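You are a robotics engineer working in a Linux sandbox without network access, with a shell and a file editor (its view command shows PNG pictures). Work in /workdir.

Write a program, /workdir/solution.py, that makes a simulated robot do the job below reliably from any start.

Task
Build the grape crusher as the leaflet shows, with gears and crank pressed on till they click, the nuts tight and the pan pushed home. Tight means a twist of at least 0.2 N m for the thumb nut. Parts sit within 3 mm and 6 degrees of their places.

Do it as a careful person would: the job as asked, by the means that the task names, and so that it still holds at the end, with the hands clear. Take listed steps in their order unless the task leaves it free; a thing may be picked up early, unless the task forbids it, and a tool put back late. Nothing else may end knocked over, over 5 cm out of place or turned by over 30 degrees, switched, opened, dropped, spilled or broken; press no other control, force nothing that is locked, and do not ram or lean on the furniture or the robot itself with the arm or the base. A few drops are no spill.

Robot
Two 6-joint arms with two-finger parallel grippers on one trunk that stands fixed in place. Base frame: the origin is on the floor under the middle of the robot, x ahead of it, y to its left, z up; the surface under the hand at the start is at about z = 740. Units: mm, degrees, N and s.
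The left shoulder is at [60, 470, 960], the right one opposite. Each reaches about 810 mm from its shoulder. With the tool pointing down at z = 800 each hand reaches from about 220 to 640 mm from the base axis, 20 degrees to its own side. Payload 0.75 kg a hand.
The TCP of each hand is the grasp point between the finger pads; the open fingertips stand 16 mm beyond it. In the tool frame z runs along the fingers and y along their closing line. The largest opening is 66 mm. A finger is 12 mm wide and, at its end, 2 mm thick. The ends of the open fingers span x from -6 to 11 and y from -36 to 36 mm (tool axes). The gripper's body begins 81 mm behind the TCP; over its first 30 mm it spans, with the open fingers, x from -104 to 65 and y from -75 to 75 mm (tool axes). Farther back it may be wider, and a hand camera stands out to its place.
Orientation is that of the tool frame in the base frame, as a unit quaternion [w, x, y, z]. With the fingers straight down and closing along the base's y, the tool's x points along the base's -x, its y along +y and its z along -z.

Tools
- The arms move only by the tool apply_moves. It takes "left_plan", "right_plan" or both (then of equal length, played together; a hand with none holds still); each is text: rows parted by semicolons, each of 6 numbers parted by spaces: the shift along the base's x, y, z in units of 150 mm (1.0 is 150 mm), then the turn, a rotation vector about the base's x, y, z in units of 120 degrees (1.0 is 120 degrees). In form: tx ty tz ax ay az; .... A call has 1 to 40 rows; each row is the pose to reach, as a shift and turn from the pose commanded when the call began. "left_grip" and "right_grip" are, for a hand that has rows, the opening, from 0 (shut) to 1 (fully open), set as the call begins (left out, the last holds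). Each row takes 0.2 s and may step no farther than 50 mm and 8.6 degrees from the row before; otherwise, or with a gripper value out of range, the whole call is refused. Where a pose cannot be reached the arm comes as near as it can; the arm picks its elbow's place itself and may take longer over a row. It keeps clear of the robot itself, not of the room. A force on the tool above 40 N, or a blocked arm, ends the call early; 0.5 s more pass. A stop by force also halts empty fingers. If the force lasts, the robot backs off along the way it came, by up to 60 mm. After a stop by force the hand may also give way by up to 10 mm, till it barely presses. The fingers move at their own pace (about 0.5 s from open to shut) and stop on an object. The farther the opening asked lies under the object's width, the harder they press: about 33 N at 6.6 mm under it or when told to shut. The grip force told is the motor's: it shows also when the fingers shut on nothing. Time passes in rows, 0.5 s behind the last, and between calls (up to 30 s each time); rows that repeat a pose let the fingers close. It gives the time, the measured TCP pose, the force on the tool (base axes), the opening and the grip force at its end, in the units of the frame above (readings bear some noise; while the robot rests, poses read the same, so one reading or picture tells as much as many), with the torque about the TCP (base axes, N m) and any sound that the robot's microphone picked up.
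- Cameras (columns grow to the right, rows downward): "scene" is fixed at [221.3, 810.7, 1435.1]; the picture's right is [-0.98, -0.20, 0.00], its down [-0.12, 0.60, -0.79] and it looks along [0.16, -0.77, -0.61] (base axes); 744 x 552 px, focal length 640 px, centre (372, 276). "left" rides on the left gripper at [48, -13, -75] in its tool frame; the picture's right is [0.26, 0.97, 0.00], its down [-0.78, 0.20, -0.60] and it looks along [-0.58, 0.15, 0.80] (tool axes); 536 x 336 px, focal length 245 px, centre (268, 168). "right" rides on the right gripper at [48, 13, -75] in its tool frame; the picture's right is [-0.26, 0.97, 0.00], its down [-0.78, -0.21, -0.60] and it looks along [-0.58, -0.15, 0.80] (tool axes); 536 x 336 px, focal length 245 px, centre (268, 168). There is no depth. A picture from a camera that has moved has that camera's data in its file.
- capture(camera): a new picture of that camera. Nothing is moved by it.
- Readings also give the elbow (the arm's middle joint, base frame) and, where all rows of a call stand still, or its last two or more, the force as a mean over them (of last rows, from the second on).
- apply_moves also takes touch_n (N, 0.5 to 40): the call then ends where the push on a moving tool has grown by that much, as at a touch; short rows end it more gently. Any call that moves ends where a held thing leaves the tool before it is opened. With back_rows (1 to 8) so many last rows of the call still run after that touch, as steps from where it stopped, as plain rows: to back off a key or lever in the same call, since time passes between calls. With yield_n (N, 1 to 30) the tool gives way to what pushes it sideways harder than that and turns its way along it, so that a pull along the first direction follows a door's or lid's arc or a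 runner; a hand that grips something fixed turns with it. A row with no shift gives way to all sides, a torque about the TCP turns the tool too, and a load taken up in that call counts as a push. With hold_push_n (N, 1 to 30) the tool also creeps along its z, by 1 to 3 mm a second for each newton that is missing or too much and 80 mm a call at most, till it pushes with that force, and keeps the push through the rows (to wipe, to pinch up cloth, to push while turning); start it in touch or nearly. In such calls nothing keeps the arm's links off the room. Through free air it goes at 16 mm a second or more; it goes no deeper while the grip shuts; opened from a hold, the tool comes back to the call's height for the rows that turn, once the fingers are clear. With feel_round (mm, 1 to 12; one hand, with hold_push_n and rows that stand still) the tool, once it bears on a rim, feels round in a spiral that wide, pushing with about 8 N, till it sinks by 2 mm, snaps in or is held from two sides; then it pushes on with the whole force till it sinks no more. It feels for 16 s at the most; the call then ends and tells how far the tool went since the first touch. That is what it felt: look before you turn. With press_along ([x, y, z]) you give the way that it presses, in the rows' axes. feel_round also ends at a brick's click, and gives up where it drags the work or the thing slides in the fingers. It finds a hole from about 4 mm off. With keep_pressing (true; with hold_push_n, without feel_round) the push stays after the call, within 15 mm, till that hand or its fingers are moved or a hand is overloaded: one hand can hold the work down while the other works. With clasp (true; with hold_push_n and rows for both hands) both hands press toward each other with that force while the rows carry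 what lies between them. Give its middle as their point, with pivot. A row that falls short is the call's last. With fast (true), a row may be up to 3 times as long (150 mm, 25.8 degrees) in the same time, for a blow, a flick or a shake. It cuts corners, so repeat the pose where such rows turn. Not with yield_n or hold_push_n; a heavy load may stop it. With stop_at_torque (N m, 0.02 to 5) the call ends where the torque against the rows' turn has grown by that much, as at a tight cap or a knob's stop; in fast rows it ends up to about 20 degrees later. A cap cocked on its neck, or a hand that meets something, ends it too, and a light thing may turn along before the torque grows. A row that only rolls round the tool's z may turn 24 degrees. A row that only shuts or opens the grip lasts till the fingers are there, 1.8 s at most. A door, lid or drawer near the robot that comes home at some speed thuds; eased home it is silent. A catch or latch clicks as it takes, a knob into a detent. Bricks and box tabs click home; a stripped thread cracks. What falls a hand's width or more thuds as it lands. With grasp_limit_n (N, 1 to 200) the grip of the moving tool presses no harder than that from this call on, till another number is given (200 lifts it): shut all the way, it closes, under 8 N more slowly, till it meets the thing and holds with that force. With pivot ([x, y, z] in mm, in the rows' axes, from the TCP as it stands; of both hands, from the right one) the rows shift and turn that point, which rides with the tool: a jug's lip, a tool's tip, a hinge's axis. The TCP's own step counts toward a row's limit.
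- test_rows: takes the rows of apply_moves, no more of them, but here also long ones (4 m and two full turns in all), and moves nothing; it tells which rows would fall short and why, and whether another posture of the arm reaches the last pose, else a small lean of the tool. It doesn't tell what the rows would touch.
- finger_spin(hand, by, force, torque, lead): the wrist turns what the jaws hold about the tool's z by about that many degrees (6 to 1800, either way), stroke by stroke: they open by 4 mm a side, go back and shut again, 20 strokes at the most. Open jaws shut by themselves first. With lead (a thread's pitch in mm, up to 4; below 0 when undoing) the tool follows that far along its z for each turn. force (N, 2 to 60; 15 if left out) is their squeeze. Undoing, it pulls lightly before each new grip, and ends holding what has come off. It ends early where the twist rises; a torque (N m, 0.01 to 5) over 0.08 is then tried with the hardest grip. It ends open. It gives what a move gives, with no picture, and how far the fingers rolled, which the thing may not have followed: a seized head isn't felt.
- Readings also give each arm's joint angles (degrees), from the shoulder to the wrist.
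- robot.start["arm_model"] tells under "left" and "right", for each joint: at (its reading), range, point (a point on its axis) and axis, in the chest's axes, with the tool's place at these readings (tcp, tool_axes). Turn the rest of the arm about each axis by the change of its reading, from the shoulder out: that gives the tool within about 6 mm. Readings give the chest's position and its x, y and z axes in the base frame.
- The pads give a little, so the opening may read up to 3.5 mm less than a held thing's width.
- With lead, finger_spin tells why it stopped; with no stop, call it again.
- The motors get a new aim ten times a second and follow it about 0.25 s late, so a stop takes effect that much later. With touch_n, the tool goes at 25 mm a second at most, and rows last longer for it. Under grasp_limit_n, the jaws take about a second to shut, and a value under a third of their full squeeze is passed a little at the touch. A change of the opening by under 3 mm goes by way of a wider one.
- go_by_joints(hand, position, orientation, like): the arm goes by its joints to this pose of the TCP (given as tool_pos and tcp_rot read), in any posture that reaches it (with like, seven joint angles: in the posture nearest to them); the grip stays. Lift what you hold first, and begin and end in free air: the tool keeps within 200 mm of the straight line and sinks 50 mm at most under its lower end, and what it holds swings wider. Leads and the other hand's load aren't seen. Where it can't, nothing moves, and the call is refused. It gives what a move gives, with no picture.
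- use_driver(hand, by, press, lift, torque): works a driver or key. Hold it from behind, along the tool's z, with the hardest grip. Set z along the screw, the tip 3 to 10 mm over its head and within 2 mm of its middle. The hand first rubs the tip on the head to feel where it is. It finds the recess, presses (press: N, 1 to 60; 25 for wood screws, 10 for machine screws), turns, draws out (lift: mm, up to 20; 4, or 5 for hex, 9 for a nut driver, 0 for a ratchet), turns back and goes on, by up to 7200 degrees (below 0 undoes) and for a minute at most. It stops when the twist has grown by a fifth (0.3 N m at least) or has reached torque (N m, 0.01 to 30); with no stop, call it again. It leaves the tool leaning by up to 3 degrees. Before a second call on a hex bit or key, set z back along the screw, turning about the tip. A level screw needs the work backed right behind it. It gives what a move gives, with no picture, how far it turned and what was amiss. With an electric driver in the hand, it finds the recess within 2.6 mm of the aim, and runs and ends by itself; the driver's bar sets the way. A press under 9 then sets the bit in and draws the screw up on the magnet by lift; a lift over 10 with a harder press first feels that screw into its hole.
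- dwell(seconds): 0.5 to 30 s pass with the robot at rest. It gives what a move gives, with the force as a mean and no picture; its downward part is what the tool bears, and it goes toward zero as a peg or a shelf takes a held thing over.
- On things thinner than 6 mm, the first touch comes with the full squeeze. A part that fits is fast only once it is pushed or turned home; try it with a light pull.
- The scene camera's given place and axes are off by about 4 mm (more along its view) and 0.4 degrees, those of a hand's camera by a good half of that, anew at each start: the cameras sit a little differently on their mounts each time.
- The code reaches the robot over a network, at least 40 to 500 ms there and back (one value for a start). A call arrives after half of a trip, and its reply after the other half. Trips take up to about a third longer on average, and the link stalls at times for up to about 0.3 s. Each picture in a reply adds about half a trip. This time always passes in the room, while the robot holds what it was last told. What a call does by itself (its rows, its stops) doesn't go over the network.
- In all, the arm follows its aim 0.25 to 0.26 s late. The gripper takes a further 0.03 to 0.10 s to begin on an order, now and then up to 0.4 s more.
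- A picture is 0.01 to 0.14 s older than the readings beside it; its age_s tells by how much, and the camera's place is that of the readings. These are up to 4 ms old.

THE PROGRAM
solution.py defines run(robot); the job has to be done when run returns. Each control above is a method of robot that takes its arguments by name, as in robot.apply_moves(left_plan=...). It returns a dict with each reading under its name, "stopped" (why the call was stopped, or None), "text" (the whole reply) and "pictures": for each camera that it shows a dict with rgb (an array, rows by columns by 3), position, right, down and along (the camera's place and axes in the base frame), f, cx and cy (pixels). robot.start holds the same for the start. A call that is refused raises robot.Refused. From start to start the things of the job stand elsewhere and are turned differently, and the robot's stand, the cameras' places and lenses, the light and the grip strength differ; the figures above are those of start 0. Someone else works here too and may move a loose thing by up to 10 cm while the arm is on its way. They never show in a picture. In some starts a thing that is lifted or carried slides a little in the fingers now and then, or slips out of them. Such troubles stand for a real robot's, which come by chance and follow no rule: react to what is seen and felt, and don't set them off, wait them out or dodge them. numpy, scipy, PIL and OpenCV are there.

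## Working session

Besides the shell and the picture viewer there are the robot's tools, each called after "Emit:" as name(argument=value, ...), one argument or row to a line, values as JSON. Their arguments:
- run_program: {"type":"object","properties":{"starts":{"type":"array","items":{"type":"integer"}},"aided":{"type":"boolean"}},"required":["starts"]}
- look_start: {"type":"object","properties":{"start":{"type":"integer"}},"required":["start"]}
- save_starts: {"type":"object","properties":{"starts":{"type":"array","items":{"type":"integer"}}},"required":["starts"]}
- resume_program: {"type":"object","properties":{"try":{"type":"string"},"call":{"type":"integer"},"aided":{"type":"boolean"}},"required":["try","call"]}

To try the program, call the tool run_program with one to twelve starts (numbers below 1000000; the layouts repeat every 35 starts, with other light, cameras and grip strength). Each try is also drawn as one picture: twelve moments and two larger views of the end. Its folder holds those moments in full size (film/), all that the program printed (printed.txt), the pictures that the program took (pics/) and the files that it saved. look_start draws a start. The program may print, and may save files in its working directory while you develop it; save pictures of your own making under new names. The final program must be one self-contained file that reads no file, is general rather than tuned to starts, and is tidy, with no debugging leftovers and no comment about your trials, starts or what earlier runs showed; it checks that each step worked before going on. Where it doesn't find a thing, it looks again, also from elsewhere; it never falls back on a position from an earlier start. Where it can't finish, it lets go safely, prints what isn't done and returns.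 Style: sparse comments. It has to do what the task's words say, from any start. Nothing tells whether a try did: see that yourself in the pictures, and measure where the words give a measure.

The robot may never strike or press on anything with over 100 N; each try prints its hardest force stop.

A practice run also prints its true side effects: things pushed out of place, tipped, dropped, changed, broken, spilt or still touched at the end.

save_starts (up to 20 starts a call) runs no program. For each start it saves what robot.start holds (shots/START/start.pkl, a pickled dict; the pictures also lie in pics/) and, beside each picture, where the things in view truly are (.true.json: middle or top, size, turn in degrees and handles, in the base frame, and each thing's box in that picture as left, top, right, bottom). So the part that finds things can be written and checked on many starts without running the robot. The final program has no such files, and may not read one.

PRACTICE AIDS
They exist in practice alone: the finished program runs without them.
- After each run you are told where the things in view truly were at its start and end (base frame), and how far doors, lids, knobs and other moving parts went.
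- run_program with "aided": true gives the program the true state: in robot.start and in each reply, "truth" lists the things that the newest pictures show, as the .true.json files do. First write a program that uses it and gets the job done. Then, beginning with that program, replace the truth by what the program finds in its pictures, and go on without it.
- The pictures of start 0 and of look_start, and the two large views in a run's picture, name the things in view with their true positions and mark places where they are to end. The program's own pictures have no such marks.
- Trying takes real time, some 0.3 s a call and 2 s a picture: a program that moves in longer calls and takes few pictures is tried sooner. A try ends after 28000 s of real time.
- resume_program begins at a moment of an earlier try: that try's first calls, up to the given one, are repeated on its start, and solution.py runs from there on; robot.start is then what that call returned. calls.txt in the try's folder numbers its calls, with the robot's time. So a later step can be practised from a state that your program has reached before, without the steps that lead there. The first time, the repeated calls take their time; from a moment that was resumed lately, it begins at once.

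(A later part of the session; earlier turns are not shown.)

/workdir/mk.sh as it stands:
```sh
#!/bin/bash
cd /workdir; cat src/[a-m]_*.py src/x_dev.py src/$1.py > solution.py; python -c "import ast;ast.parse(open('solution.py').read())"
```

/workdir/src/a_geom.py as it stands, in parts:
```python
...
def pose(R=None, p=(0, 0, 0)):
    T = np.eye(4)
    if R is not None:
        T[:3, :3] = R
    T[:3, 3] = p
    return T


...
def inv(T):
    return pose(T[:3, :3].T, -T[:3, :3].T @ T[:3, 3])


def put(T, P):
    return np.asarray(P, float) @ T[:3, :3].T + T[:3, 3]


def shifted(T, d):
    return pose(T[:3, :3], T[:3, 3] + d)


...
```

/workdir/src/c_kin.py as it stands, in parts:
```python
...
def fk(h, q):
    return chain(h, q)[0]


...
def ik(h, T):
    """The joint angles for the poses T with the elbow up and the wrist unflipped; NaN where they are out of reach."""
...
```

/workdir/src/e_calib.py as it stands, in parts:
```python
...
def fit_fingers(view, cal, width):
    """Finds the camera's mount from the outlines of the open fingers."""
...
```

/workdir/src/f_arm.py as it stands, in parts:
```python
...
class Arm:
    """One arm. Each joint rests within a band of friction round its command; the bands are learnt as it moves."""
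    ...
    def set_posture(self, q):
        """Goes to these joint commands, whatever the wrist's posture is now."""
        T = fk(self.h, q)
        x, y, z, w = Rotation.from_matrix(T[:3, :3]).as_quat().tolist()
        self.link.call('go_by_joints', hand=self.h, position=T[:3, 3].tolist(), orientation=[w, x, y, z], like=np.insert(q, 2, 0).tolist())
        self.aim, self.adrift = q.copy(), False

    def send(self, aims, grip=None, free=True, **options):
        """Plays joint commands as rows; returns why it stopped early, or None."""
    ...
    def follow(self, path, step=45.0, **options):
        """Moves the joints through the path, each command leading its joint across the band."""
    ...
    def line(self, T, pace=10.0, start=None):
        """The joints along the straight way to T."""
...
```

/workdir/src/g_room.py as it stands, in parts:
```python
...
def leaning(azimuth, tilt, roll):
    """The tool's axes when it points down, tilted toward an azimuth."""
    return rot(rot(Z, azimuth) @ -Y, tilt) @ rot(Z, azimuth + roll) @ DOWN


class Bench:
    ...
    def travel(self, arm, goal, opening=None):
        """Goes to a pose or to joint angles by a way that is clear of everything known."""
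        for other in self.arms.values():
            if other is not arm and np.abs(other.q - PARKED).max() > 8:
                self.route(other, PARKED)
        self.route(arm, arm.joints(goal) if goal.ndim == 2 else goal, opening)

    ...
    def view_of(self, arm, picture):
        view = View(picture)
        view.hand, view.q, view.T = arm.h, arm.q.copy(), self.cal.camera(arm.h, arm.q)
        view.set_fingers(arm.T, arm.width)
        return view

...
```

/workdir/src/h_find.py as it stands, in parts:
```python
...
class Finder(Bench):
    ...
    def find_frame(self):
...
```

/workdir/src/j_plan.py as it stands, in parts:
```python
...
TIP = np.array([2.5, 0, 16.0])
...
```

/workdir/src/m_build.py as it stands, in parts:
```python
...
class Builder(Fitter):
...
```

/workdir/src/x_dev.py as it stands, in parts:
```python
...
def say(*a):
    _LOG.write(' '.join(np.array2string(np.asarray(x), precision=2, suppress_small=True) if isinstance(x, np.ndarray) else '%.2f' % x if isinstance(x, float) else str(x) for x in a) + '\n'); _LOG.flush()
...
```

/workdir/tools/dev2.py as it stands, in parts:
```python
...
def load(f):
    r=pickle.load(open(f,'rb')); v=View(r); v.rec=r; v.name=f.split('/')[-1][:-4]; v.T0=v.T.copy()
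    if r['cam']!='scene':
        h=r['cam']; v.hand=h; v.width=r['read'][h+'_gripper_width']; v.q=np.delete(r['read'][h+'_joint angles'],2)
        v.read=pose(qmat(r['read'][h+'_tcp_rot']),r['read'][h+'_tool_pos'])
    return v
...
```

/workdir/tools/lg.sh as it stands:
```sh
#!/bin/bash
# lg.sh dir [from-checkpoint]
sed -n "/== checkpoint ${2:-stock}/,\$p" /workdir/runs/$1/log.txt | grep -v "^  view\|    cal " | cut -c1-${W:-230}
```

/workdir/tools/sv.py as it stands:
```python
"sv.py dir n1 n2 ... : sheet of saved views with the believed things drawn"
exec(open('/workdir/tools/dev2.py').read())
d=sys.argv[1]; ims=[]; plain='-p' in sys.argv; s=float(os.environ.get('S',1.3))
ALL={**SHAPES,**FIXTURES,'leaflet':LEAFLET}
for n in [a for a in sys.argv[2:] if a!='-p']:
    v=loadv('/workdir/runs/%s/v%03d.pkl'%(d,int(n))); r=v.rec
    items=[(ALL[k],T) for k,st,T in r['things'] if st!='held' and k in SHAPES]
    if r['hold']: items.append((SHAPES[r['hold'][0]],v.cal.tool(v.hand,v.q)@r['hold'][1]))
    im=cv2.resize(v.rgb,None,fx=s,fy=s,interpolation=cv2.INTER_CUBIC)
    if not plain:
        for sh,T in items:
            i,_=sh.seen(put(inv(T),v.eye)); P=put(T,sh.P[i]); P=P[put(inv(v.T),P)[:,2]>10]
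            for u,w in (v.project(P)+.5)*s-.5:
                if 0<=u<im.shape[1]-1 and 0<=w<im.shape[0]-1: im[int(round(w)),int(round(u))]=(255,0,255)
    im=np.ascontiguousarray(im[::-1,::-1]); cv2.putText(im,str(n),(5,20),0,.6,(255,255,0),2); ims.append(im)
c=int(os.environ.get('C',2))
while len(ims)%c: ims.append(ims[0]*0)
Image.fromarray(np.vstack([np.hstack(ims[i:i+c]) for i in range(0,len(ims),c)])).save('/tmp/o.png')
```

```bash
cd /workdir && for s in 10 17; do tools/lg.sh 021_start$s | sed -n '/plan pan held/,$p' | head -24; echo; done; grep -h "TROUBLE\|CRASH\|checkpoint" runs/021_start{3,9,14,16}/log.txt | cut -c1-110
```

```text
  plan pan held [322.8  104.65 769.91] 0.35 [('start:r/w16/lean16', 'goal:r/w16/lean10')] 
    line_up 0 miss [  4.27  -1.07 -18.29] turn [-0.4   0.68  0.49]
    frame [ 0.01 -0.47  0.02 -1.56  0.16 -4.86]
    line_up 1 miss [ 3.72  1.67 -6.18] turn [-0.02 -0.24  0.16]
    poke plan right 1.23 5.56 [ 0.87  0.   -0.5 ] [-79.6   0.   31. ]
    frame [-0.06  0.01 -1.37  1.62  2.19 -0.3 ]
    poke right [-71.73  10.11  26.63] [-13.7  -9.2   5.4] -8.11
    frame [ 0.05 -0.39 -1.81  1.93  2.98 -0.11]
    found pan 0.40 536 [-0.26  1.19 -0.58  1.98 -0.44 -0.29]
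== checkpoint pan call 123 t 251.10
  plan block loose [ 385.99 -173.27  748.46] inf [] 
  plan block loose [ 465.59 -592.25  749.66] 9.28 [('start:r/w27/lean36', 'goal:r/w27/lean36')] 
  plan block loose [439.44 392.27 747.  ] inf [] 
  plan block loose [666.03 103.59 747.84] inf [] 
  inspect ('block',) [666.03 103.59 747.84] -> block [665.67 104.19 748.49] [-0.   -0.03  1.  ] 0.50 0.72 
  plan block loose [665.67 104.19 748.49] inf [] 
  plan block loose [665.67 104.19 748.49] inf [] 
TROUBLE block0 no grasp gets a block to its place
  regain done t 275.90 
  plan block loose [ 385.99 -173.27  748.46] inf [] 
  plan block loose [ 465.59 -592.25  749.66] 9.28 [('start:r/w27/lean36', 'goal:r/w27/lean36')] 
  plan block loose [439.44 392.27 747.  ] inf [] 
  plan block loose [665.67 104.19 748.49] inf [] 
  plan block loose [665.67 104.19 748.49] inf [] 

  plan pan held [431.3  317.67 771.75] 1.47 [('start:l/w16/lean9', 'goal:l/w16/lean9')] 
    hold pan sup 0.62 size 558 change [-1.37  0.39  0.25  0.77 -0.42 -0.17] width 17.60
    line_up 0 miss [  7.85  -1.47 -15.2 ] turn [-1.34 -0.73 -0.71]
    hold pan sup 0.61 size 550 change [-0.71  0.24  0.12  0.21 -0.27 -0.15] width 17.60
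    frame [ 0.35 -0.37 -0.   -0.82 -1.76 -4.11]
    line_up 1 miss [ 2.29 -0.97 -5.62] turn [-0.47 -0.55  0.2 ]
    poke plan left 1.27 6.06 [ 0.87  0.   -0.5 ] [-79.6   0.   31. ]
    poke left [-99.19  -9.74  33.36] [-13.6   2.7   6.9] 19.46
    frame [ 0. -0.  0. -0. -0.  0.]
    found pan 0.20 627 [ -0.41   1.4    0.27 -26.26  -0.37  -0.09]
== checkpoint pan call 175 t 456.40
  plan block loose [436.88 465.01 747.75] inf [] 
  plan block loose [347.31 171.08 760.16] 10.59 [('start:l/w18/lean52', 'goal:l/w18/lean54')] 
  plan block loose [520.06 143.77 749.95] inf [] 
  plan block loose [571.37 455.45 748.74] inf [] 
  inspect ('block',) [520.06 143.77 749.95] -> block [519.75 143.11 748.76] [-0.02  0.01  1.  ] 0.56 0.80 
  plan block loose [519.75 143.11 748.76] inf [] 
  plan block loose [519.75 143.11 748.76] 10.32 [('start:l/w27/lean1', 'table:l/w27/lean0'), ('table:l/w27/lean48', 'goal:l/w27/lean48')] 
  ! close_on the fingers did not close on a block as they should
TROUBLE block0 the fingers did not close on a block as they should
  regain done t 498.90 
  plan block loose [436.88 465.01 747.75] inf [] 
  plan block loose [347.31 171.08 760.16] 10.60 [('start:l/w18/lean52', 'goal:l/w18/lean53')] 
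  plan block loose [519.74 143.36 749.95] inf [] 

== checkpoint stock call 41 t 87.00
== checkpoint pan call 99 t 232.00
TROUBLE block0 a block was not where it had been seen
== checkpoint block0 call 134 t 297.80
TROUBLE block1 no grasp gets a block to its place
TROUBLE block1 no grasp gets a block to its place
TROUBLE block1 no grasp gets a block to its place
TROUBLE block1 no grasp gets a block to its place
== checkpoint stock call 45 t 101.10
== checkpoint pan call 101 t 234.20
== checkpoint block0 call 138 t 305.40
TROUBLE block1 a pose is out of reach
TROUBLE block1 a pose is out of reach
== checkpoint block1 call 212 t 456.70
== checkpoint block2 call 247 t 534.70
== checkpoint block3 call 282 t 613.50
== checkpoint short call 304 t 659.50
== checkpoint long call 324 t 693.00
TROUBLE bar0 no grasp gets a bar to its place
TROUBLE bar0 no grasp gets a bar to its place
TROUBLE bar0 no grasp gets a bar to its place
TROUBLE bar0 no grasp gets a bar to its place
== checkpoint stock call 43 t 87.10
== checkpoint pan call 76 t 162.60
== checkpoint block0 call 104 t 208.40
TROUBLE block1 a pose is out of reach
TROUBLE block1 a pose is out of reach
== checkpoint block1 call 163 t 331.50
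== checkpoint block2 call 192 t 383.80
== checkpoint block3 call 249 t 505.30
== checkpoint short call 271 t 543.40
== checkpoint long call 293 t 574.30
TROUBLE bar0 a bar does not go in
== checkpoint bar0 call 337 t 686.50
TROUBLE bar1 a bar does not go in
TROUBLE bar1 a bar does not go in
== checkpoint bar1 call 394 t 826.70
TROUBLE yellow a yellow gear does not go in
TROUBLE yellow a yellow gear does not go in
CRASH Traceback (most recent call last):
== checkpoint stock call 51 t 111.30
TROUBLE pan the pan does not go in
TROUBLE pan the pan does not go in
== checkpoint pan call 144 t 294.90
== checkpoint block0 call 174 t 361.90
TROUBLE block1 no hand can look at a place
TROUBLE block1 no hand can look at a place
TROUBLE block1 no hand can look at a place
TROUBLE block1 no hand can look at a place
```

```bash
cd /workdir && for s in 3 9 14 16; do tools/lg.sh 021_start$s | sed -n '/plan pan held/,/checkpoint pan/p' | grep -v "plan \|regain"; done; tools/lg.sh 021_start14 pan | sed -n '1,/checkpoint long/p' | grep -v "plan .* loose\|line_up 0\|inspect"
```

```text
    hold pan sup 0.60 size 608 change [ 3.73  1.89 -0.51  1.03 -0.39  1.24] width 17.60
    line_up 0 miss [  8.15   1.2  -11.17] turn [ 4.11 -2.41 -0.11]
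    hold pan sup 0.63 size 608 change [-1.11 -3.68  0.54 -0.04 -0.58 -5.66] width 17.60
    frame [-0.  0. -0. -0. -0.  0.]
    line_up 1 miss [  6.58   3.21 -10.3 ] turn [-0.98  3.91  1.06]
    line_up 2 miss [ 5.38  2.71 -2.33] turn [0.11 0.26 0.21]
    poke left [-81.28 -10.06  28.12] [-14.2  10.9   5.2] 1.71
    found pan 0.48 505 [-1.56 -0.62  0.01  0.15  0.35  0.47]
== checkpoint pan call 99 t 232.00
    line_up 0 miss [  5.14  -0.93 -15.65] turn [ 0.6 -1.1 -0.5]
    frame [ 0.15 -0.16  0.12 -0.03  1.66 -0.4 ]
    line_up 1 miss [4.82 1.24 0.76] turn [0.07 0.22 0.11]
    poke left [-81.3  -11.12  25.9 ] [-14.9  11.    5.2] 1.75
    found pan 0.52 513 [ 1.96 -3.63 -0.01 -1.64  0.52  2.77]
== checkpoint pan call 101 t 234.20
    line_up 0 miss [  6.99   2.45 -17.9 ] turn [ 0.04 -0.34  0.22]
    line_up 1 miss [ 3.32 -1.97  2.65] turn [-0.26  0.65  0.18]
    poke left [-80.54 -10.85  25.79] [-14.1   9.    4.5] 0.97
    found pan 0.62 466 [ 0.59  1.44  1.92 -5.1  -0.05  0.13]
== checkpoint pan call 76 t 162.60
    hold pan sup 0.69 size 593 change [ 0.86  0.08  0.06  2.22 -0.55 -1.69] width 17.40
    line_up 0 miss [  7.85  -0.46 -14.65] turn [ 0.66 -0.47  0.18]
    frame [-0.06 -0.51 -0.03 -1.41 -0.88 -4.99]
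    line_up 1 miss [ 2.67 -0.55 -5.53] turn [-0.   -0.48 -0.04]
  STOP apply_moves stopped in row 9 (left hand): the force on the tool passed its limit at 42 N (the readings are from after the stop); the commanded pose is now the mea
TROUBLE pan the pan does not go in
    hold pan sup 0.68 size 562 change [ 0.38 -1.55 -0.22 -0.86  0.03 -1.63] width 17.20
    line_up 0 miss [  4.86  -2.34 -15.5 ] turn [ 1.2  -0.32 -0.61]
    frame [ 0.24 -0.48  0.05 -1.54 -0.3  -5.17]
    line_up 1 miss [ 3.25  0.29 -5.64] turn [-0.31 -0.62  0.16]
  STOP apply_moves stopped in row 9 (left hand): the force on the tool passed its limit at 42 N (the readings are from after the stop); the commanded pose is now the mea
TROUBLE pan the pan does not go in
    hold pan sup 0.71 size 549 change [ 0.05 -1.59 -0.03 -1.09  0.04 -1.4 ] width 17.50
    frame [-0.11  1.11 -0.12  0.19  1.47  3.77]
    line_up 0 miss [16.87  1.26  3.26] turn [-0.51 -0.51  0.87]
    line_up 1 miss [ 4.62 -1.81 -6.89] turn [ 0.34 -1.02 -0.5 ]
    poke left [-81.73  -7.91  24.51] [-13.5   7.4   5.8] 2.18
    found pan 0.65 568 [-0.82 -0.89 -1.2   0.39  0.26  1.48]
== checkpoint pan call 144 t 294.90
== checkpoint pan call 76 t 162.60
  close_on block width 26.80 of 27.80 miss [ 0.26  0.31  0.56  0.97 -0.45 -0.46] [-2.3  0.9  2.8] 
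  plan block held [436.75 448.84 748.34] 3.36 [('start:l/w27/lean41', 'goal:l/w27/lean41')] 
    hold block sup 0.81 size 362 change [ 1.92  4.39 -0.93  0.06  0.09  0.02] width 26.80
    line_up 1 miss [-0.13 -2.34 -1.73] turn [-1.12  0.29 -0.78]
    line_up 2 miss [ 0.36  0.53 -3.97] turn [-0.03 -0.19  0.18]
    seat at entry [-0.38 -0.27  0.01 -0.44 -0.01  2.8 ] [ 7.9 -8.5  0.5]
    seat pressed [-0.47 -0.47 -0.01 -0.42 -0.21 -1.05] [ 5.6 -7.  -0.1] -1.05
    found block 0.82 293 [-1.87  0.8  -0.92  0.36 -0.09  0.06]
== checkpoint block0 call 104 t 208.40
  close_on block width 26.90 of 27.80 miss [ 0.29  0.01 -0.01 -1.08 -0.08 -0.57] [-1.4 -2.8  0.1] 
  plan block held [344.55 114.33 748.48] 3.86 [('start:r/w27/lean42', 'goal:r/w27/lean42')] 
    hold block sup 0.62 size 321 change [-0.28  7.69  0.32 -2.02 -0.03  0.47] width 26.90
TROUBLE block1 a pose is out of reach
    hold block sup 0.59 size 363 change [-0.15 -0.27  0.01 -0.18 -0.03  0.24] width 26.90
  regain done t 250.30 
  plan block held [344.55 114.33 748.48] inf [] 
  plan block held [344.55 114.33 748.48] inf [] 
  plan block held [344.55 114.33 748.48] 7.33 [('start:r/w27/lean35', 'table:r/w27/lean35'), ('table:r/w27/lean48', 'goal:r/w27/lean48')] 
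    hold block sup 0.85 size 363 change [ 0.79 -7.94 -0.03  2.16  0.07 -1.11] width 26.90
  set_down done t 262.60 
  plan block held [344.55 114.33 748.48] 4.03 [('start:r/w27/lean43', 'goal:r/w27/lean43')] 
    hold block sup 0.63 size 361 change [-0.4   7.33  0.54 -0.86  0.01  0.8 ] width 26.90
TROUBLE block1 a pose is out of reach
    hold block sup 0.57 size 373 change [ 0.38  0.22 -0.61 -0.56 -0.03  0.51] width 26.90
  regain done t 275.90 
  plan block held [344.55 114.33 748.48] inf [] 
  plan block held [344.55 114.33 748.48] inf [] 
  plan block held [344.55 114.33 748.48] 7.36 [('start:r/w27/lean35', 'table:r/w27/lean35'), ('table:r/w27/lean48', 'goal:r/w27/lean48')] 
    hold block sup 0.83 size 359 change [-0.03 -3.76  0.58  0.97 -0.01 -0.15] width 26.90
  set_down done t 294.10 
  close_on block width 26.70 of 27.80 miss [ 0.28  0.08  0.03 -1.16  0.33  0.83] [-3.6 -0.8  2. ] 
  plan block held [ 385.45 -374.4   761.26] 2.66 [('start:r/w27/lean49', 'goal:r/w27/lean49')] 
    hold block sup 0.63 size 360 change [ 0.12  0.45 -0.06 -0.24  0.04 -0.21] width 26.70
    frame [ 0.63 -1.04  0.24  2.14  0.43 -1.44]
    frame [ 0.33 -1.04 -0.06  2.03  1.17 -0.69]
    line_up 1 miss [-1.11  2.86 -1.71] turn [-0.14 -0.28 -0.13]
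    seat at entry [-0.17  0.63 -0.4   0.14  0.8   6.06] [-7.5 -8.1  1.1]
    seat pressed [-0.09 -0.2  -0.43  2.72  1.02  4.94] [1.9 3.2 4. ] 4.94
  STOP apply_moves stopped in row 5 (right hand): it sank and bears again, or is held from two sides; the commanded pose is now the measured one
    seat felt [ 0.73 -1.02 -0.73  7.35 -1.12 -5.49] [ 2.8  3.2 -0.9] -5.49
    found block 0.36 285 [-1.01  1.55 -0.08  0.4  -0.47 10.48]
== checkpoint block1 call 163 t 331.50
  close_on block width 17.40 of 18 miss [-0.    0.15  0.56 -1.1   0.53  2.55] [-1.5  3.1 -0.8] 
  plan block held [402.05 115.4  747.84] 0.67 [('start:l/w18/lean11', 'goal:l/w18/lean11')] 
    line_up 1 miss [ 0.74 -2.22 -3.6 ] turn [-0.31  0.02 -0.27]
    seat at entry [-0.15 -0.46  0.66 -0.41 -0.01 27.63] [ 7.8 -7.9  0.3]
    seat pressed [-0.99 -1.24  0.23 -0.35 -0.29  0.5 ] [0.8 1.4 7.3] 0.50
    found block 0.87 322 [-0.52 -0.54  0.02 -0.05 -0.63  1.66]
== checkpoint block2 call 192 t 383.80
  close_on block width 17.40 of 18 miss [ 0.21  0.23 -0.39  0.31  1.49  1.08] [-5.   1.   0.5] 
  plan block held [591.59 214.83 759.75] inf [] 
  plan block held [591.59 214.83 759.75] 5.08 [('start:l/w18/lean16', 'table:l/w18/lean17'), ('table:r/w18/lean17', 'goal:r/w18/lean17')] (8.2s cpu-wall)
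  set_down done t 427.50 
  close_on block width 17.40 of 18 miss [ 0.06 -0.01  0.05  0.81  0.02 -0.04] [-2.2 -3.7  0.8] 
    hold block sup 0.79 size 312 change [ 1.26  1.38  0.52  0.07 -0.16  1.16] width 17.40
  plan block held [346.07   2.53 749.29] 0.70 [('start:r/w18/lean15', 'goal:r/w18/lean16')] 
    line_up 1 miss [-0.82  0.06 -4.51] turn [0.13 0.23 0.19]
    seat at entry [-0.03 -0.13 -0.77  0.78  0.06 31.27] [-1.6 -0.2  1.3]
    seat pressed [ 0.22 -0.17 -0.67  0.39  0.29 26.74] [-0.2 -0.7  7.1] 26.74
  STOP apply_moves stopped in row 5 (right hand): it sank and bears again, or is held from two sides; the commanded pose is now the measured one
    seat felt [ 0.25 -0.42 -0.58  0.13  0.11  1.16] [-3.3 -2.1  0. ] 1.16
    found block 0.63 313 [-0.59 -0.3   0.21  0.15  0.1   2.61]
    poke plan right 3.56 0.72 [ 0.34  0.   -0.94] [-52.  -21.   94.4]
    poke right [-49.45 -18.64  97.66] [-5.1 -3.5  9.4] 3.25
    found block 0.45 173 [ 1.35 -0.37  0.31  0.11  0.11  0.06]
== checkpoint block3 call 249 t 505.30
  close_on short roller width 38.70 of 39.20 miss [-0.27  0.54 -0.14  0.89 -0.45 -0.62] [-0.6 -0.6  0.5] 
    hold short roller sup 0.77 size 667 change [-1.59  0.82 -0.04  0.6  -0.05  0.73] width 38.70
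  plan short roller held [ 472.88 -215.71  776.37] 0.56 [('start:r/w39/lean9', 'goal:r/w39/lean32')] 
    line_up 1 miss [-0.08  1.85 -0.52] turn [ 1.19 -0.13  0.04]
    seat at entry [-0.67 -0.35  0.   -0.94  1.58 33.4 ] [ 4.2  4.  -2.3]
    seat pressed [ 0.35 -1.52 -0.14  1.84  1.3   3.87] [1.3 0.4 1.1] 3.87
  STOP apply_moves stopped in row 5 (right hand): it sank and bears again, or is held from two sides; the commanded pose is now the measured one
    seat felt [ 0.81 -1.4  -0.58  2.41  1.12  0.53] [2.1 1.  4.9] 0.53
    found short roller 0.86 472 [ 1.52 -0.82 -0.56  1.66  0.64  0.8 ]
== checkpoint short call 271 t 543.40
  close_on long roller width 38.70 of 39.20 miss [-0.1   0.24 -0.33  0.38 -0.1  -0.04] [-0.7 -0.2  1.7] 
    hold long roller sup 0.78 size 748 change [ 0.52  1.35  0.36  0.06 -0.02  0.16] width 38.70
  plan long roller held [ 472.55 -286.01  775.92] 1.47 [('start:r/w39/lean10', 'goal:r/w39/lean30')] 
    line_up 1 miss [ 0.29 -0.25 -3.17] turn [0.05 0.08 0.11]
    seat at entry [-0.61  0.62 -0.42  0.85 -0.03 19.62] [-6.9 -5.1 -2.3]
    seat pressed [-0.05  0.01 -0.79  4.02  1.44 -8.21] [ 0.3 -1.2  0.4] -8.21
    found long roller 0.72 460 [-3.52  1.83  0.91 -0.61  2.16 -2.77]
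== checkpoint long call 293 t 574.30
```

```bash
cd /workdir && grep -n "view\|poke\|line_up\|found" runs/021_start17/log.txt | sed -n '/line_up 0/,/found/p' | cut -c1-70; grep -n "view\|hold\|seat\|found" runs/021_start14/log.txt | sed -n '/7.69/,/10.48/p' | cut -c1-90; python - <<'E'
import pickle,glob
for s in (17,10,16):
    last=None
    for f in sorted(glob.glob(f'/workdir/runs/021_start{s}/v*.pkl')):
        r=pickle.load(open(f,'rb'))
        for t in r['truth'] or []:
            if 'frame' in t['name'] and (t['centre'],t['yaw'])!=last: last=(t['centre'],t['yaw']); print(s,f[-7:-4],t)
E
```

```text
163:    line_up 0 miss [  7.85  -1.47 -15.2 ] turn [-1.34 -0.73 -0.71]
164:  view 66 left t 416.30 call 159
167:    line_up 1 miss [ 2.29 -0.97 -5.62] turn [-0.47 -0.55  0.2 ]
168:    poke plan left 1.27 6.06 [ 0.87  0.   -0.5 ] [-79.6   0.   31.
169:  view 67 left t 440.50 call 169
171:    poke left [-99.19  -9.74  33.36] [-13.6   2.7   6.9] 19.46
172:  view 68 left t 456.40 call 175
174:    found pan 0.20 627 [ -0.41   1.4    0.27 -26.26  -0.37  -0.09]
119:    hold block sup 0.62 size 321 change [-0.28  7.69  0.32 -2.02 -0.03  0.47] width 26
122:  view 40 right t 250.30 call 123
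123:    hold block sup 0.59 size 363 change [-0.15 -0.27  0.01 -0.18 -0.03  0.24] width 26
130:  view 41 right t 262.60 call 126
131:    hold block sup 0.85 size 363 change [ 0.79 -7.94 -0.03  2.16  0.07 -1.11] width 26
134:  view 42 right t 273.80 call 129
135:    hold block sup 0.63 size 361 change [-0.4   7.33  0.54 -0.86  0.01  0.8 ] width 26
138:  view 43 right t 275.90 call 131
139:    hold block sup 0.57 size 373 change [ 0.38  0.22 -0.61 -0.56 -0.03  0.51] width 26
146:  view 44 right t 287.30 call 134
147:    hold block sup 0.83 size 359 change [-0.03 -3.76  0.58  0.97 -0.01 -0.15] width 26
148:  view 45 right t 294.10 call 139
152:  view 46 right t 296.10 call 141
155:  view 47 right t 304.00 call 148
157:  view 48 right t 314.30 call 151
158:    hold block sup 0.63 size 360 change [ 0.12  0.45 -0.06 -0.24  0.04 -0.21] width 26
161:  view 49 right t 316.40 call 153
164:    seat at entry [-0.17  0.63 -0.4   0.14  0.8   6.06] [-7.5 -8.1  1.1]
165:    seat pressed [-0.09 -0.2  -0.43  2.72  1.02  4.94] [1.9 3.2 4. ] 4.94
167:    seat felt [ 0.73 -1.02 -0.73  7.35 -1.12 -5.49] [ 2.8  3.2 -0.9] -5.49
168:  view 50 right t 331.50 call 163
170:    found block 0.36 285 [-1.01  1.55 -0.08  0.4  -0.47 10.48]
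10 006 {'name': 'crusher frame', 'centre': [515.0, -50.0, 811.0], 'size': [200.0, 158.0, 142.0], 'yaw': -90.0, 'tilt': 0, 'foot_top_z': [740.0, 882.0]}
10 040 {'name': 'crusher frame', 'centre': [526.0, -45.0, 811.0], 'size': [200.0, 158.0, 142.0], 'yaw': -93.0, 'tilt': 0, 'foot_top_z': [740.0, 882.0]}
```

View /workdir/runs/021_start17/film.png

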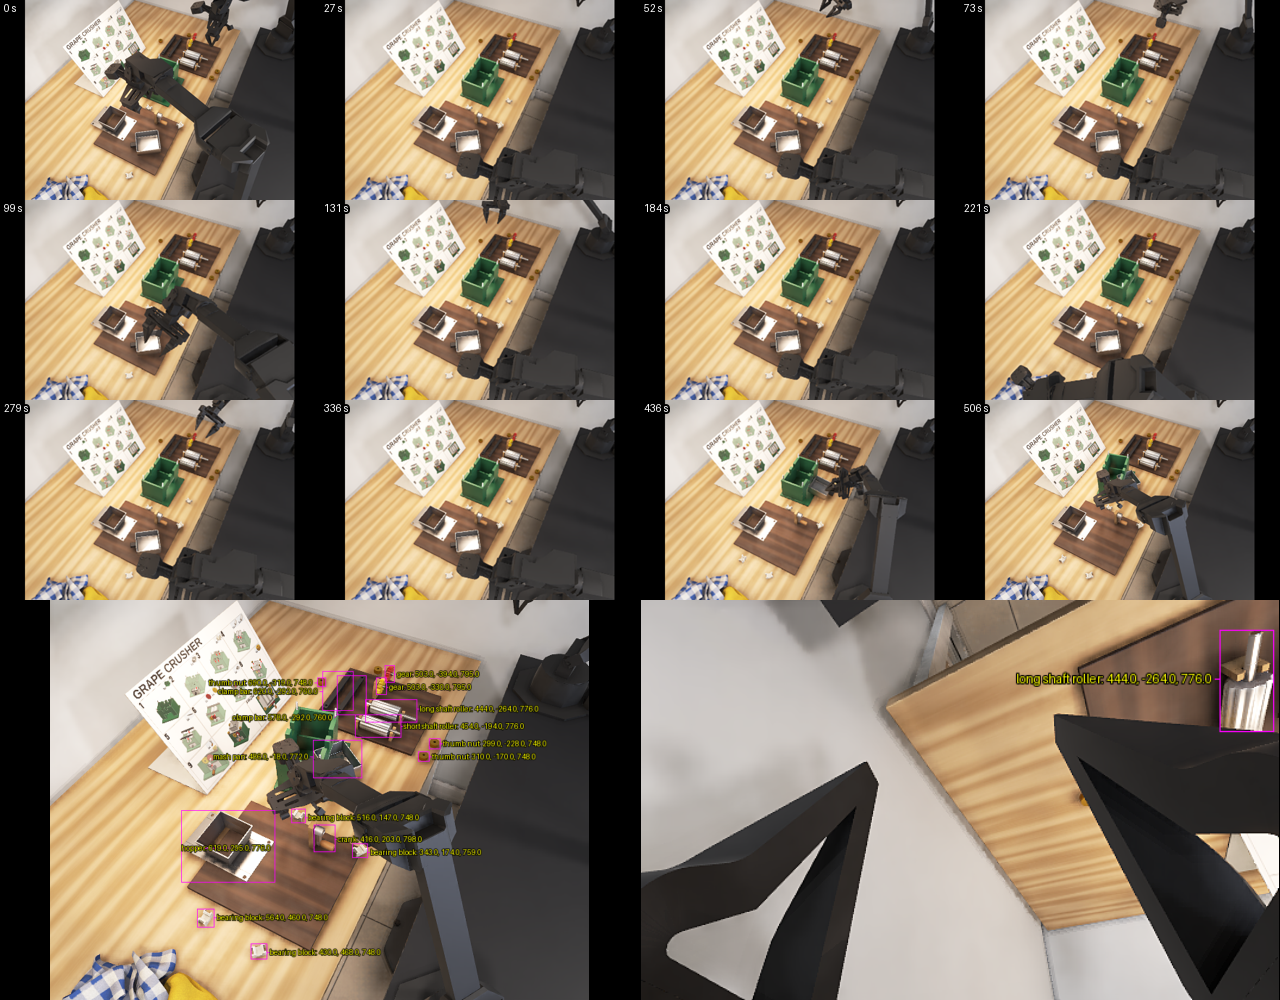

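```bash
cd /workdir && cat >> src/x_dev.py <<'E'
#--
_MOVES = open('moves.pkl', 'wb')
_send = Arm.send
def _armsend(self, aims, grip=None, free=True, **k):
    q0, a0, band = self.q.copy(), self.aim.copy(), self.band(self.q)
    r = _send(self, aims, grip, free, **k)
    pickle.dump(dict(h=self.h, q0=q0, a0=a0, q=self.q, aim=self.aim, aims=aims, F=self.force, M=self.torque, free=free, k=k, stop=r, held=self.held and self.held.kind, band=band, n=self.link.n, adrift=self.adrift, width=self.width), _MOVES); _MOVES.flush()
    return r
Arm.send = _armsend
E
ls runs/015_start0 runs/014_start0 | head -20; cat src/t4.py; S=1.2 python tools/sv.py 021_start14 39 41 48 49
```

```text
runs/014_start0:
calls.txt
film
film.png
log.pkl
pics
printed.txt
solution.py

runs/015_start0:
calls.txt
film
film.png
log.pkl
pics
printed.txt
solution.py

def run(robot):
    b = Finder(robot); t0 = _time.process_time()
    b.begin()
    say('surveyed', len(b.views), 'cpu', _time.process_time() - t0, b.frame.T[:3, 3], b.cal.x[:44])
    pickle.dump((b.cal.x, b.cal.cov, b.cal.seen, b.cal.base), open('cal.pkl', 'wb'))
```

View /tmp/o.png

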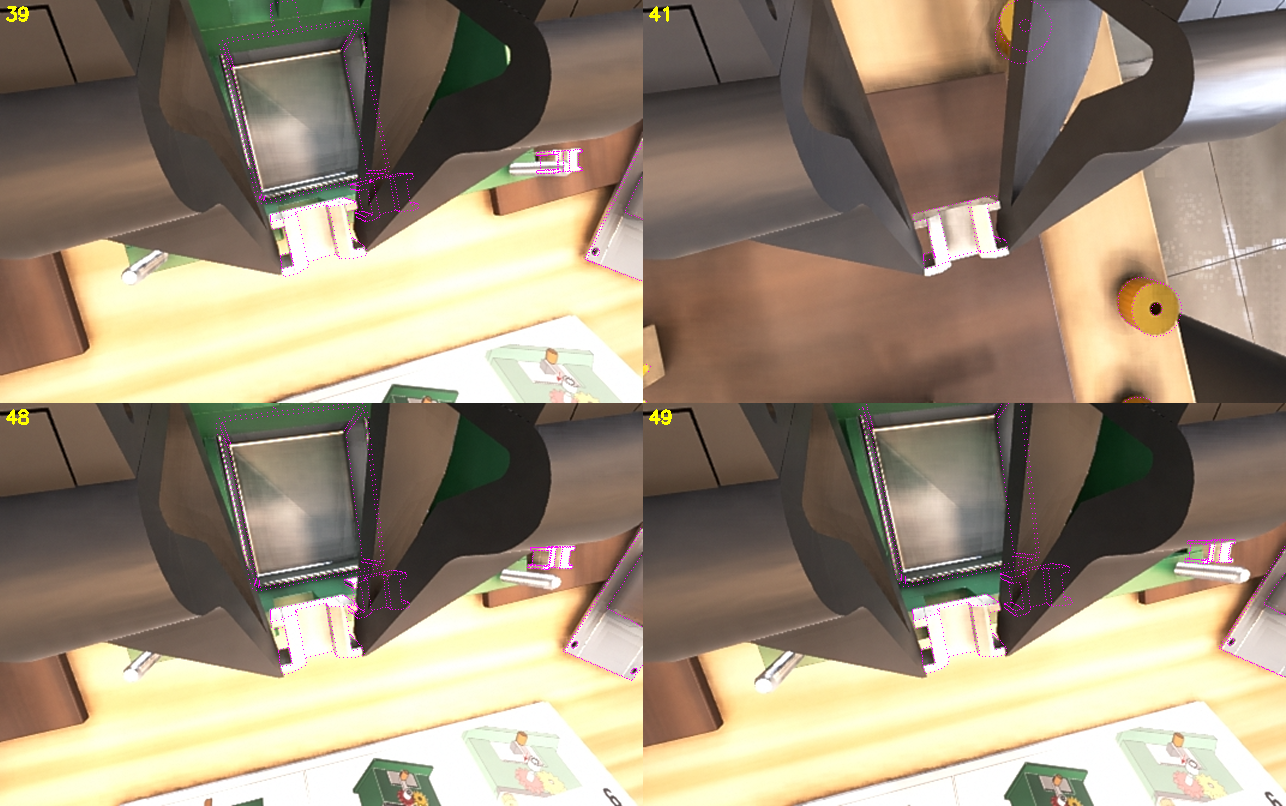

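```bash
cd /workdir && python - <<'E'
import pickle
L=pickle.load(open('runs/015_start0/log.pkl','rb')); print(len(L)); print(L[3])
E
cat > src/t9.py <<'E'

def run(robot):
    b = Builder(robot)
    for h, arm in b.arms.items():
        fit_fingers(b.view_of(arm, b.link.last['pictures'][h]), b.cal, arm.width); arm.set_posture(arm.q)
    b.views, b.wood = [], {}
    b.find_frame()
    rng = np.random.default_rng(0)
    F = b.frame.T
    for h, spot, az, tilt in (('right', [-75, -70, 9], 20, 35), ('left', [-75, 70, 9], -30, 35), ('right', [0, -88, 115], 40, 20)):
        arm = b.arms[h]
        R = leaning(az, tilt, 0)
        T = pose(R, put(F, spot) - R @ TIP)
        b.travel(arm, shifted(T, 25 * Z), 0)
        arm.follow(arm.line(shifted(T, 6 * Z)))
        for k in range(6):
            arm.send([arm.aim + rng.normal(size=6) * 0.08] * 3, free=False)
        for k in range(9):
            arm.send([ik(h, shifted(fk(h, arm.aim), -1.6 * Z))] * 3, free=False)
            say(h, k, put(inv(F) @ arm.T, TIP), arm.force, arm.aim - arm.q)
        for k in range(9):
            arm.send([ik(h, shifted(fk(h, arm.aim), 1.6 * Z))] * 3, free=False)
            say(h, k, put(inv(F) @ arm.T, TIP), arm.force, arm.aim - arm.q)
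        arm.follow(arm.line(shifted(T, 30 * Z)), free=False)
E
./mk.sh t9
```

```text
94
('settle', array([-0.76244487,  0.77582627, -0.01802326,  0.24883213, -1.0623228 ,
        0.53061873]), array([35.66634383, 25.37757576, 77.1519331 ,  2.67912924, 48.64982692,
       34.40810403]), array([35.95125212, 24.28806903, 76.44797191,  2.43273179, 48.30811281,
       34.63547954]), array([[-0.1052118 ,  0.        ,  0.98586104],
       [-0.03774115,  1.8925266 ,  0.98516734],
       [-0.08535326,  0.62055449,  0.66281056],
       [ 0.12785211,  0.17539816,  0.91214258],
       [ 0.21956609,  0.49373291,  0.92824441],
       [ 0.00714564,  0.        ,  0.96216832]]), 10.0, [array([35.87418211, 24.5822807 , 76.43908296,  2.49685571, 48.02630886,
       34.51752751]), array([35.95125212, 24.28806903, 76.44797191,  2.43273179, 48.30811281,
       34.63547954])], None)
```

Emit:
run_program(
  starts=[14,9],
)

```text
start 14: the program crashed; ended at 1 s after 1 calls; force stops 0; side effects: none; picture: runs/022_start14/film.png
truly, at the start (base frame, mm): mash pan middle [410.0, 359.0, 773.0], turned -89.0 degrees; bearing block middle [444.0, 443.0, 748.0], turned -16.0 degrees; bearing block middle [348.0, 112.0, 748.0], turned -169.0 degrees; bearing block middle [596.0, 209.0, 759.0], turned -98.0 degrees; bearing block middle [406.0, 111.0, 748.0], turned -1.0 degrees; short shaft roller middle [467.0, -220.0, 776.0], turned -91.0 degrees; long shaft roller middle [456.0, -289.0, 776.0], turned -91.0 degrees; clamp bar middle [589.0, -320.0, 760.0], turned -91.0 degrees; clamp bar middle [693.0, -300.0, 750.0], turned 155.0 degrees; hopper middle [653.0, 336.0, 774.0], turned 148.0 degrees; gear middle [513.0, -356.0, 795.0], turned -91.0 degrees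; gear middle [512.0, -420.0, 795.0], turned -91.0 degrees; crank middle [410.0, 192.0, 798.0], turned -89.0 degrees; thumb nut middle [321.0, -257.0, 748.0], turned 90.0 degrees; thumb nut middle [304.0, -316.0, 748.0], turned 81.0 degrees; thumb nut middle [336.0, -465.0, 748.0], turned 31.0 degrees
truly, at the end (base frame, mm): mash pan middle [410.0, 359.0, 773.0], turned -89.0 degrees; bearing block middle [444.0, 443.0, 748.0], turned -16.0 degrees; bearing block middle [348.0, 112.0, 748.0], turned -169.0 degrees; bearing block middle [596.0, 209.0, 759.0], turned -98.0 degrees; bearing block middle [406.0, 111.0, 748.0], turned -1.0 degrees; short shaft roller middle [467.0, -220.0, 776.0], turned -91.0 degrees; long shaft roller middle [456.0, -289.0, 776.0], turned -91.0 degrees; clamp bar middle [589.0, -320.0, 760.0], turned -91.0 degrees; clamp bar middle [693.0, -300.0, 750.0], turned 155.0 degrees; hopper middle [653.0, 336.0, 774.0], turned 148.0 degrees; gear middle [513.0, -356.0, 795.0], turned -91.0 degrees; gear middle [512.0, -420.0, 795.0], turned -91.0 degrees; crank middle [410.0, 192.0, 798.0], turned -89.0 degrees; thumb nut middle [321.0, -257.0, 748.0], turned 90.0 degrees; thumb nut middle [304.0, -316.0, 748.0], turned 81.0 degrees; thumb nut middle [336.0, -465.0, 748.0], turned 31.0 degrees
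Traceback (most recent call last):
  File "solution.py", line 2099, in run
    fit_fingers(b.view_of(arm, b.link.last['pictures'][h]), b.cal, arm.width); arm.set_posture(arm.q)
                               ~~~~~~~~~~~~~~~~~~~~~~~^^^
KeyError: 'right'

start 9: the program crashed; ended at 1 s after 1 calls; force stops 0; side effects: none; picture: runs/022_start9/film.png
truly, at the start (base frame, mm): mash pan middle [363.0, 454.0, 773.0], turned -3.0 degrees; bearing block middle [291.0, 40.0, 748.0], turned -92.0 degrees; bearing block middle [398.0, -54.0, 748.0], turned -119.0 degrees; bearing block middle [373.0, 136.0, 748.0], turned 26.0 degrees; bearing block middle [533.0, 130.0, 748.0], turned -22.0 degrees; short shaft roller middle [454.0, -194.0, 776.0], turned -90.0 degrees; long shaft roller middle [444.0, -264.0, 776.0], turned -90.0 degrees; clamp bar middle [649.0, -172.0, 749.0], turned -90.0 degrees; clamp bar middle [559.0, -468.0, 749.0], turned -20.0 degrees; hopper middle [587.0, 362.0, 776.0], turned -103.0 degrees; gear middle [502.0, -330.0, 795.0], turned -90.0 degrees; gear middle [502.0, -394.0, 795.0], turned -90.0 degrees; crank middle [413.0, 254.0, 798.0], turned -97.0 degrees; thumb nut middle [697.0, -256.0, 748.0], turned 110.0 degrees; thumb nut middle [316.0, -375.0, 748.0], turned 0.0 degrees; thumb nut middle [301.0, -188.0, 748.0], turned -58.0 degrees
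truly, at the end (base frame, mm): mash pan middle [363.0, 454.0, 773.0], turned -3.0 degrees; bearing block middle [291.0, 40.0, 748.0], turned -92.0 degrees; bearing block middle [398.0, -54.0, 748.0], turned -119.0 degrees; bearing block middle [373.0, 136.0, 748.0], turned 26.0 degrees; bearing block middle [533.0, 130.0, 748.0], turned -22.0 degrees; short shaft roller middle [454.0, -194.0, 776.0], turned -90.0 degrees; long shaft roller middle [444.0, -264.0, 776.0], turned -90.0 degrees; clamp bar middle [649.0, -172.0, 749.0], turned -90.0 degrees; clamp bar middle [559.0, -468.0, 749.0], turned -20.0 degrees; hopper middle [587.0, 362.0, 776.0], turned -103.0 degrees; gear middle [502.0, -330.0, 795.0], turned -90.0 degrees; gear middle [502.0, -394.0, 795.0], turned -90.0 degrees; crank middle [413.0, 254.0, 798.0], turned -97.0 degrees; thumb nut middle [697.0, -256.0, 748.0], turned 110.0 degrees; thumb nut middle [316.0, -375.0, 748.0], turned 0.0 degrees; thumb nut middle [301.0, -188.0, 748.0], turned -58.0 degrees
Traceback (most recent call last):
  File "solution.py", line 2099, in run
    fit_fingers(b.view_of(arm, b.link.last['pictures'][h]), b.cal, arm.width); arm.set_posture(arm.q)
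                               ~~~~~~~~~~~~~~~~~~~~~~~^^^
KeyError: 'right'
```

```bash
cd /workdir && ls && wc -l src/*.py && cat mk.sh && nproc && free -g
```

```text
mk.sh
old
pics
runs
shots
solution.py
src
start0
tools
v
   198 src/a_geom.py
   102 src/b_models.py
    69 src/c_kin.py
   218 src/d_view.py
    20 src/e1.py
    22 src/e2.py
   128 src/e_calib.py
   190 src/f_arm.py
   197 src/g_room.py
   156 src/h_find.py
   160 src/i_loose.py
   222 src/j_plan.py
   151 src/k_hand.py
   124 src/l_fit.py
    95 src/m_build.py
    28 src/t1.py
    22 src/t2.py
    28 src/t3.py
     6 src/t4.py
    30 src/t5.py
    21 src/t6.py
    16 src/t7.py
    25 src/t8.py
    24 src/t9.py
   165 src/v_core.py
   135 src/x_base.py
    84 src/x_dev.py
  2636 total
#!/bin/bash
cd /workdir; cat src/[a-m]_*.py src/x_dev.py src/$1.py > solution.py; python -c "import ast;ast.parse(open('solution.py').read())"
2
               total        used        free      shared  buff/cache   available
Mem:               3           0           3           0           0           3
Swap:              0           0           0
```

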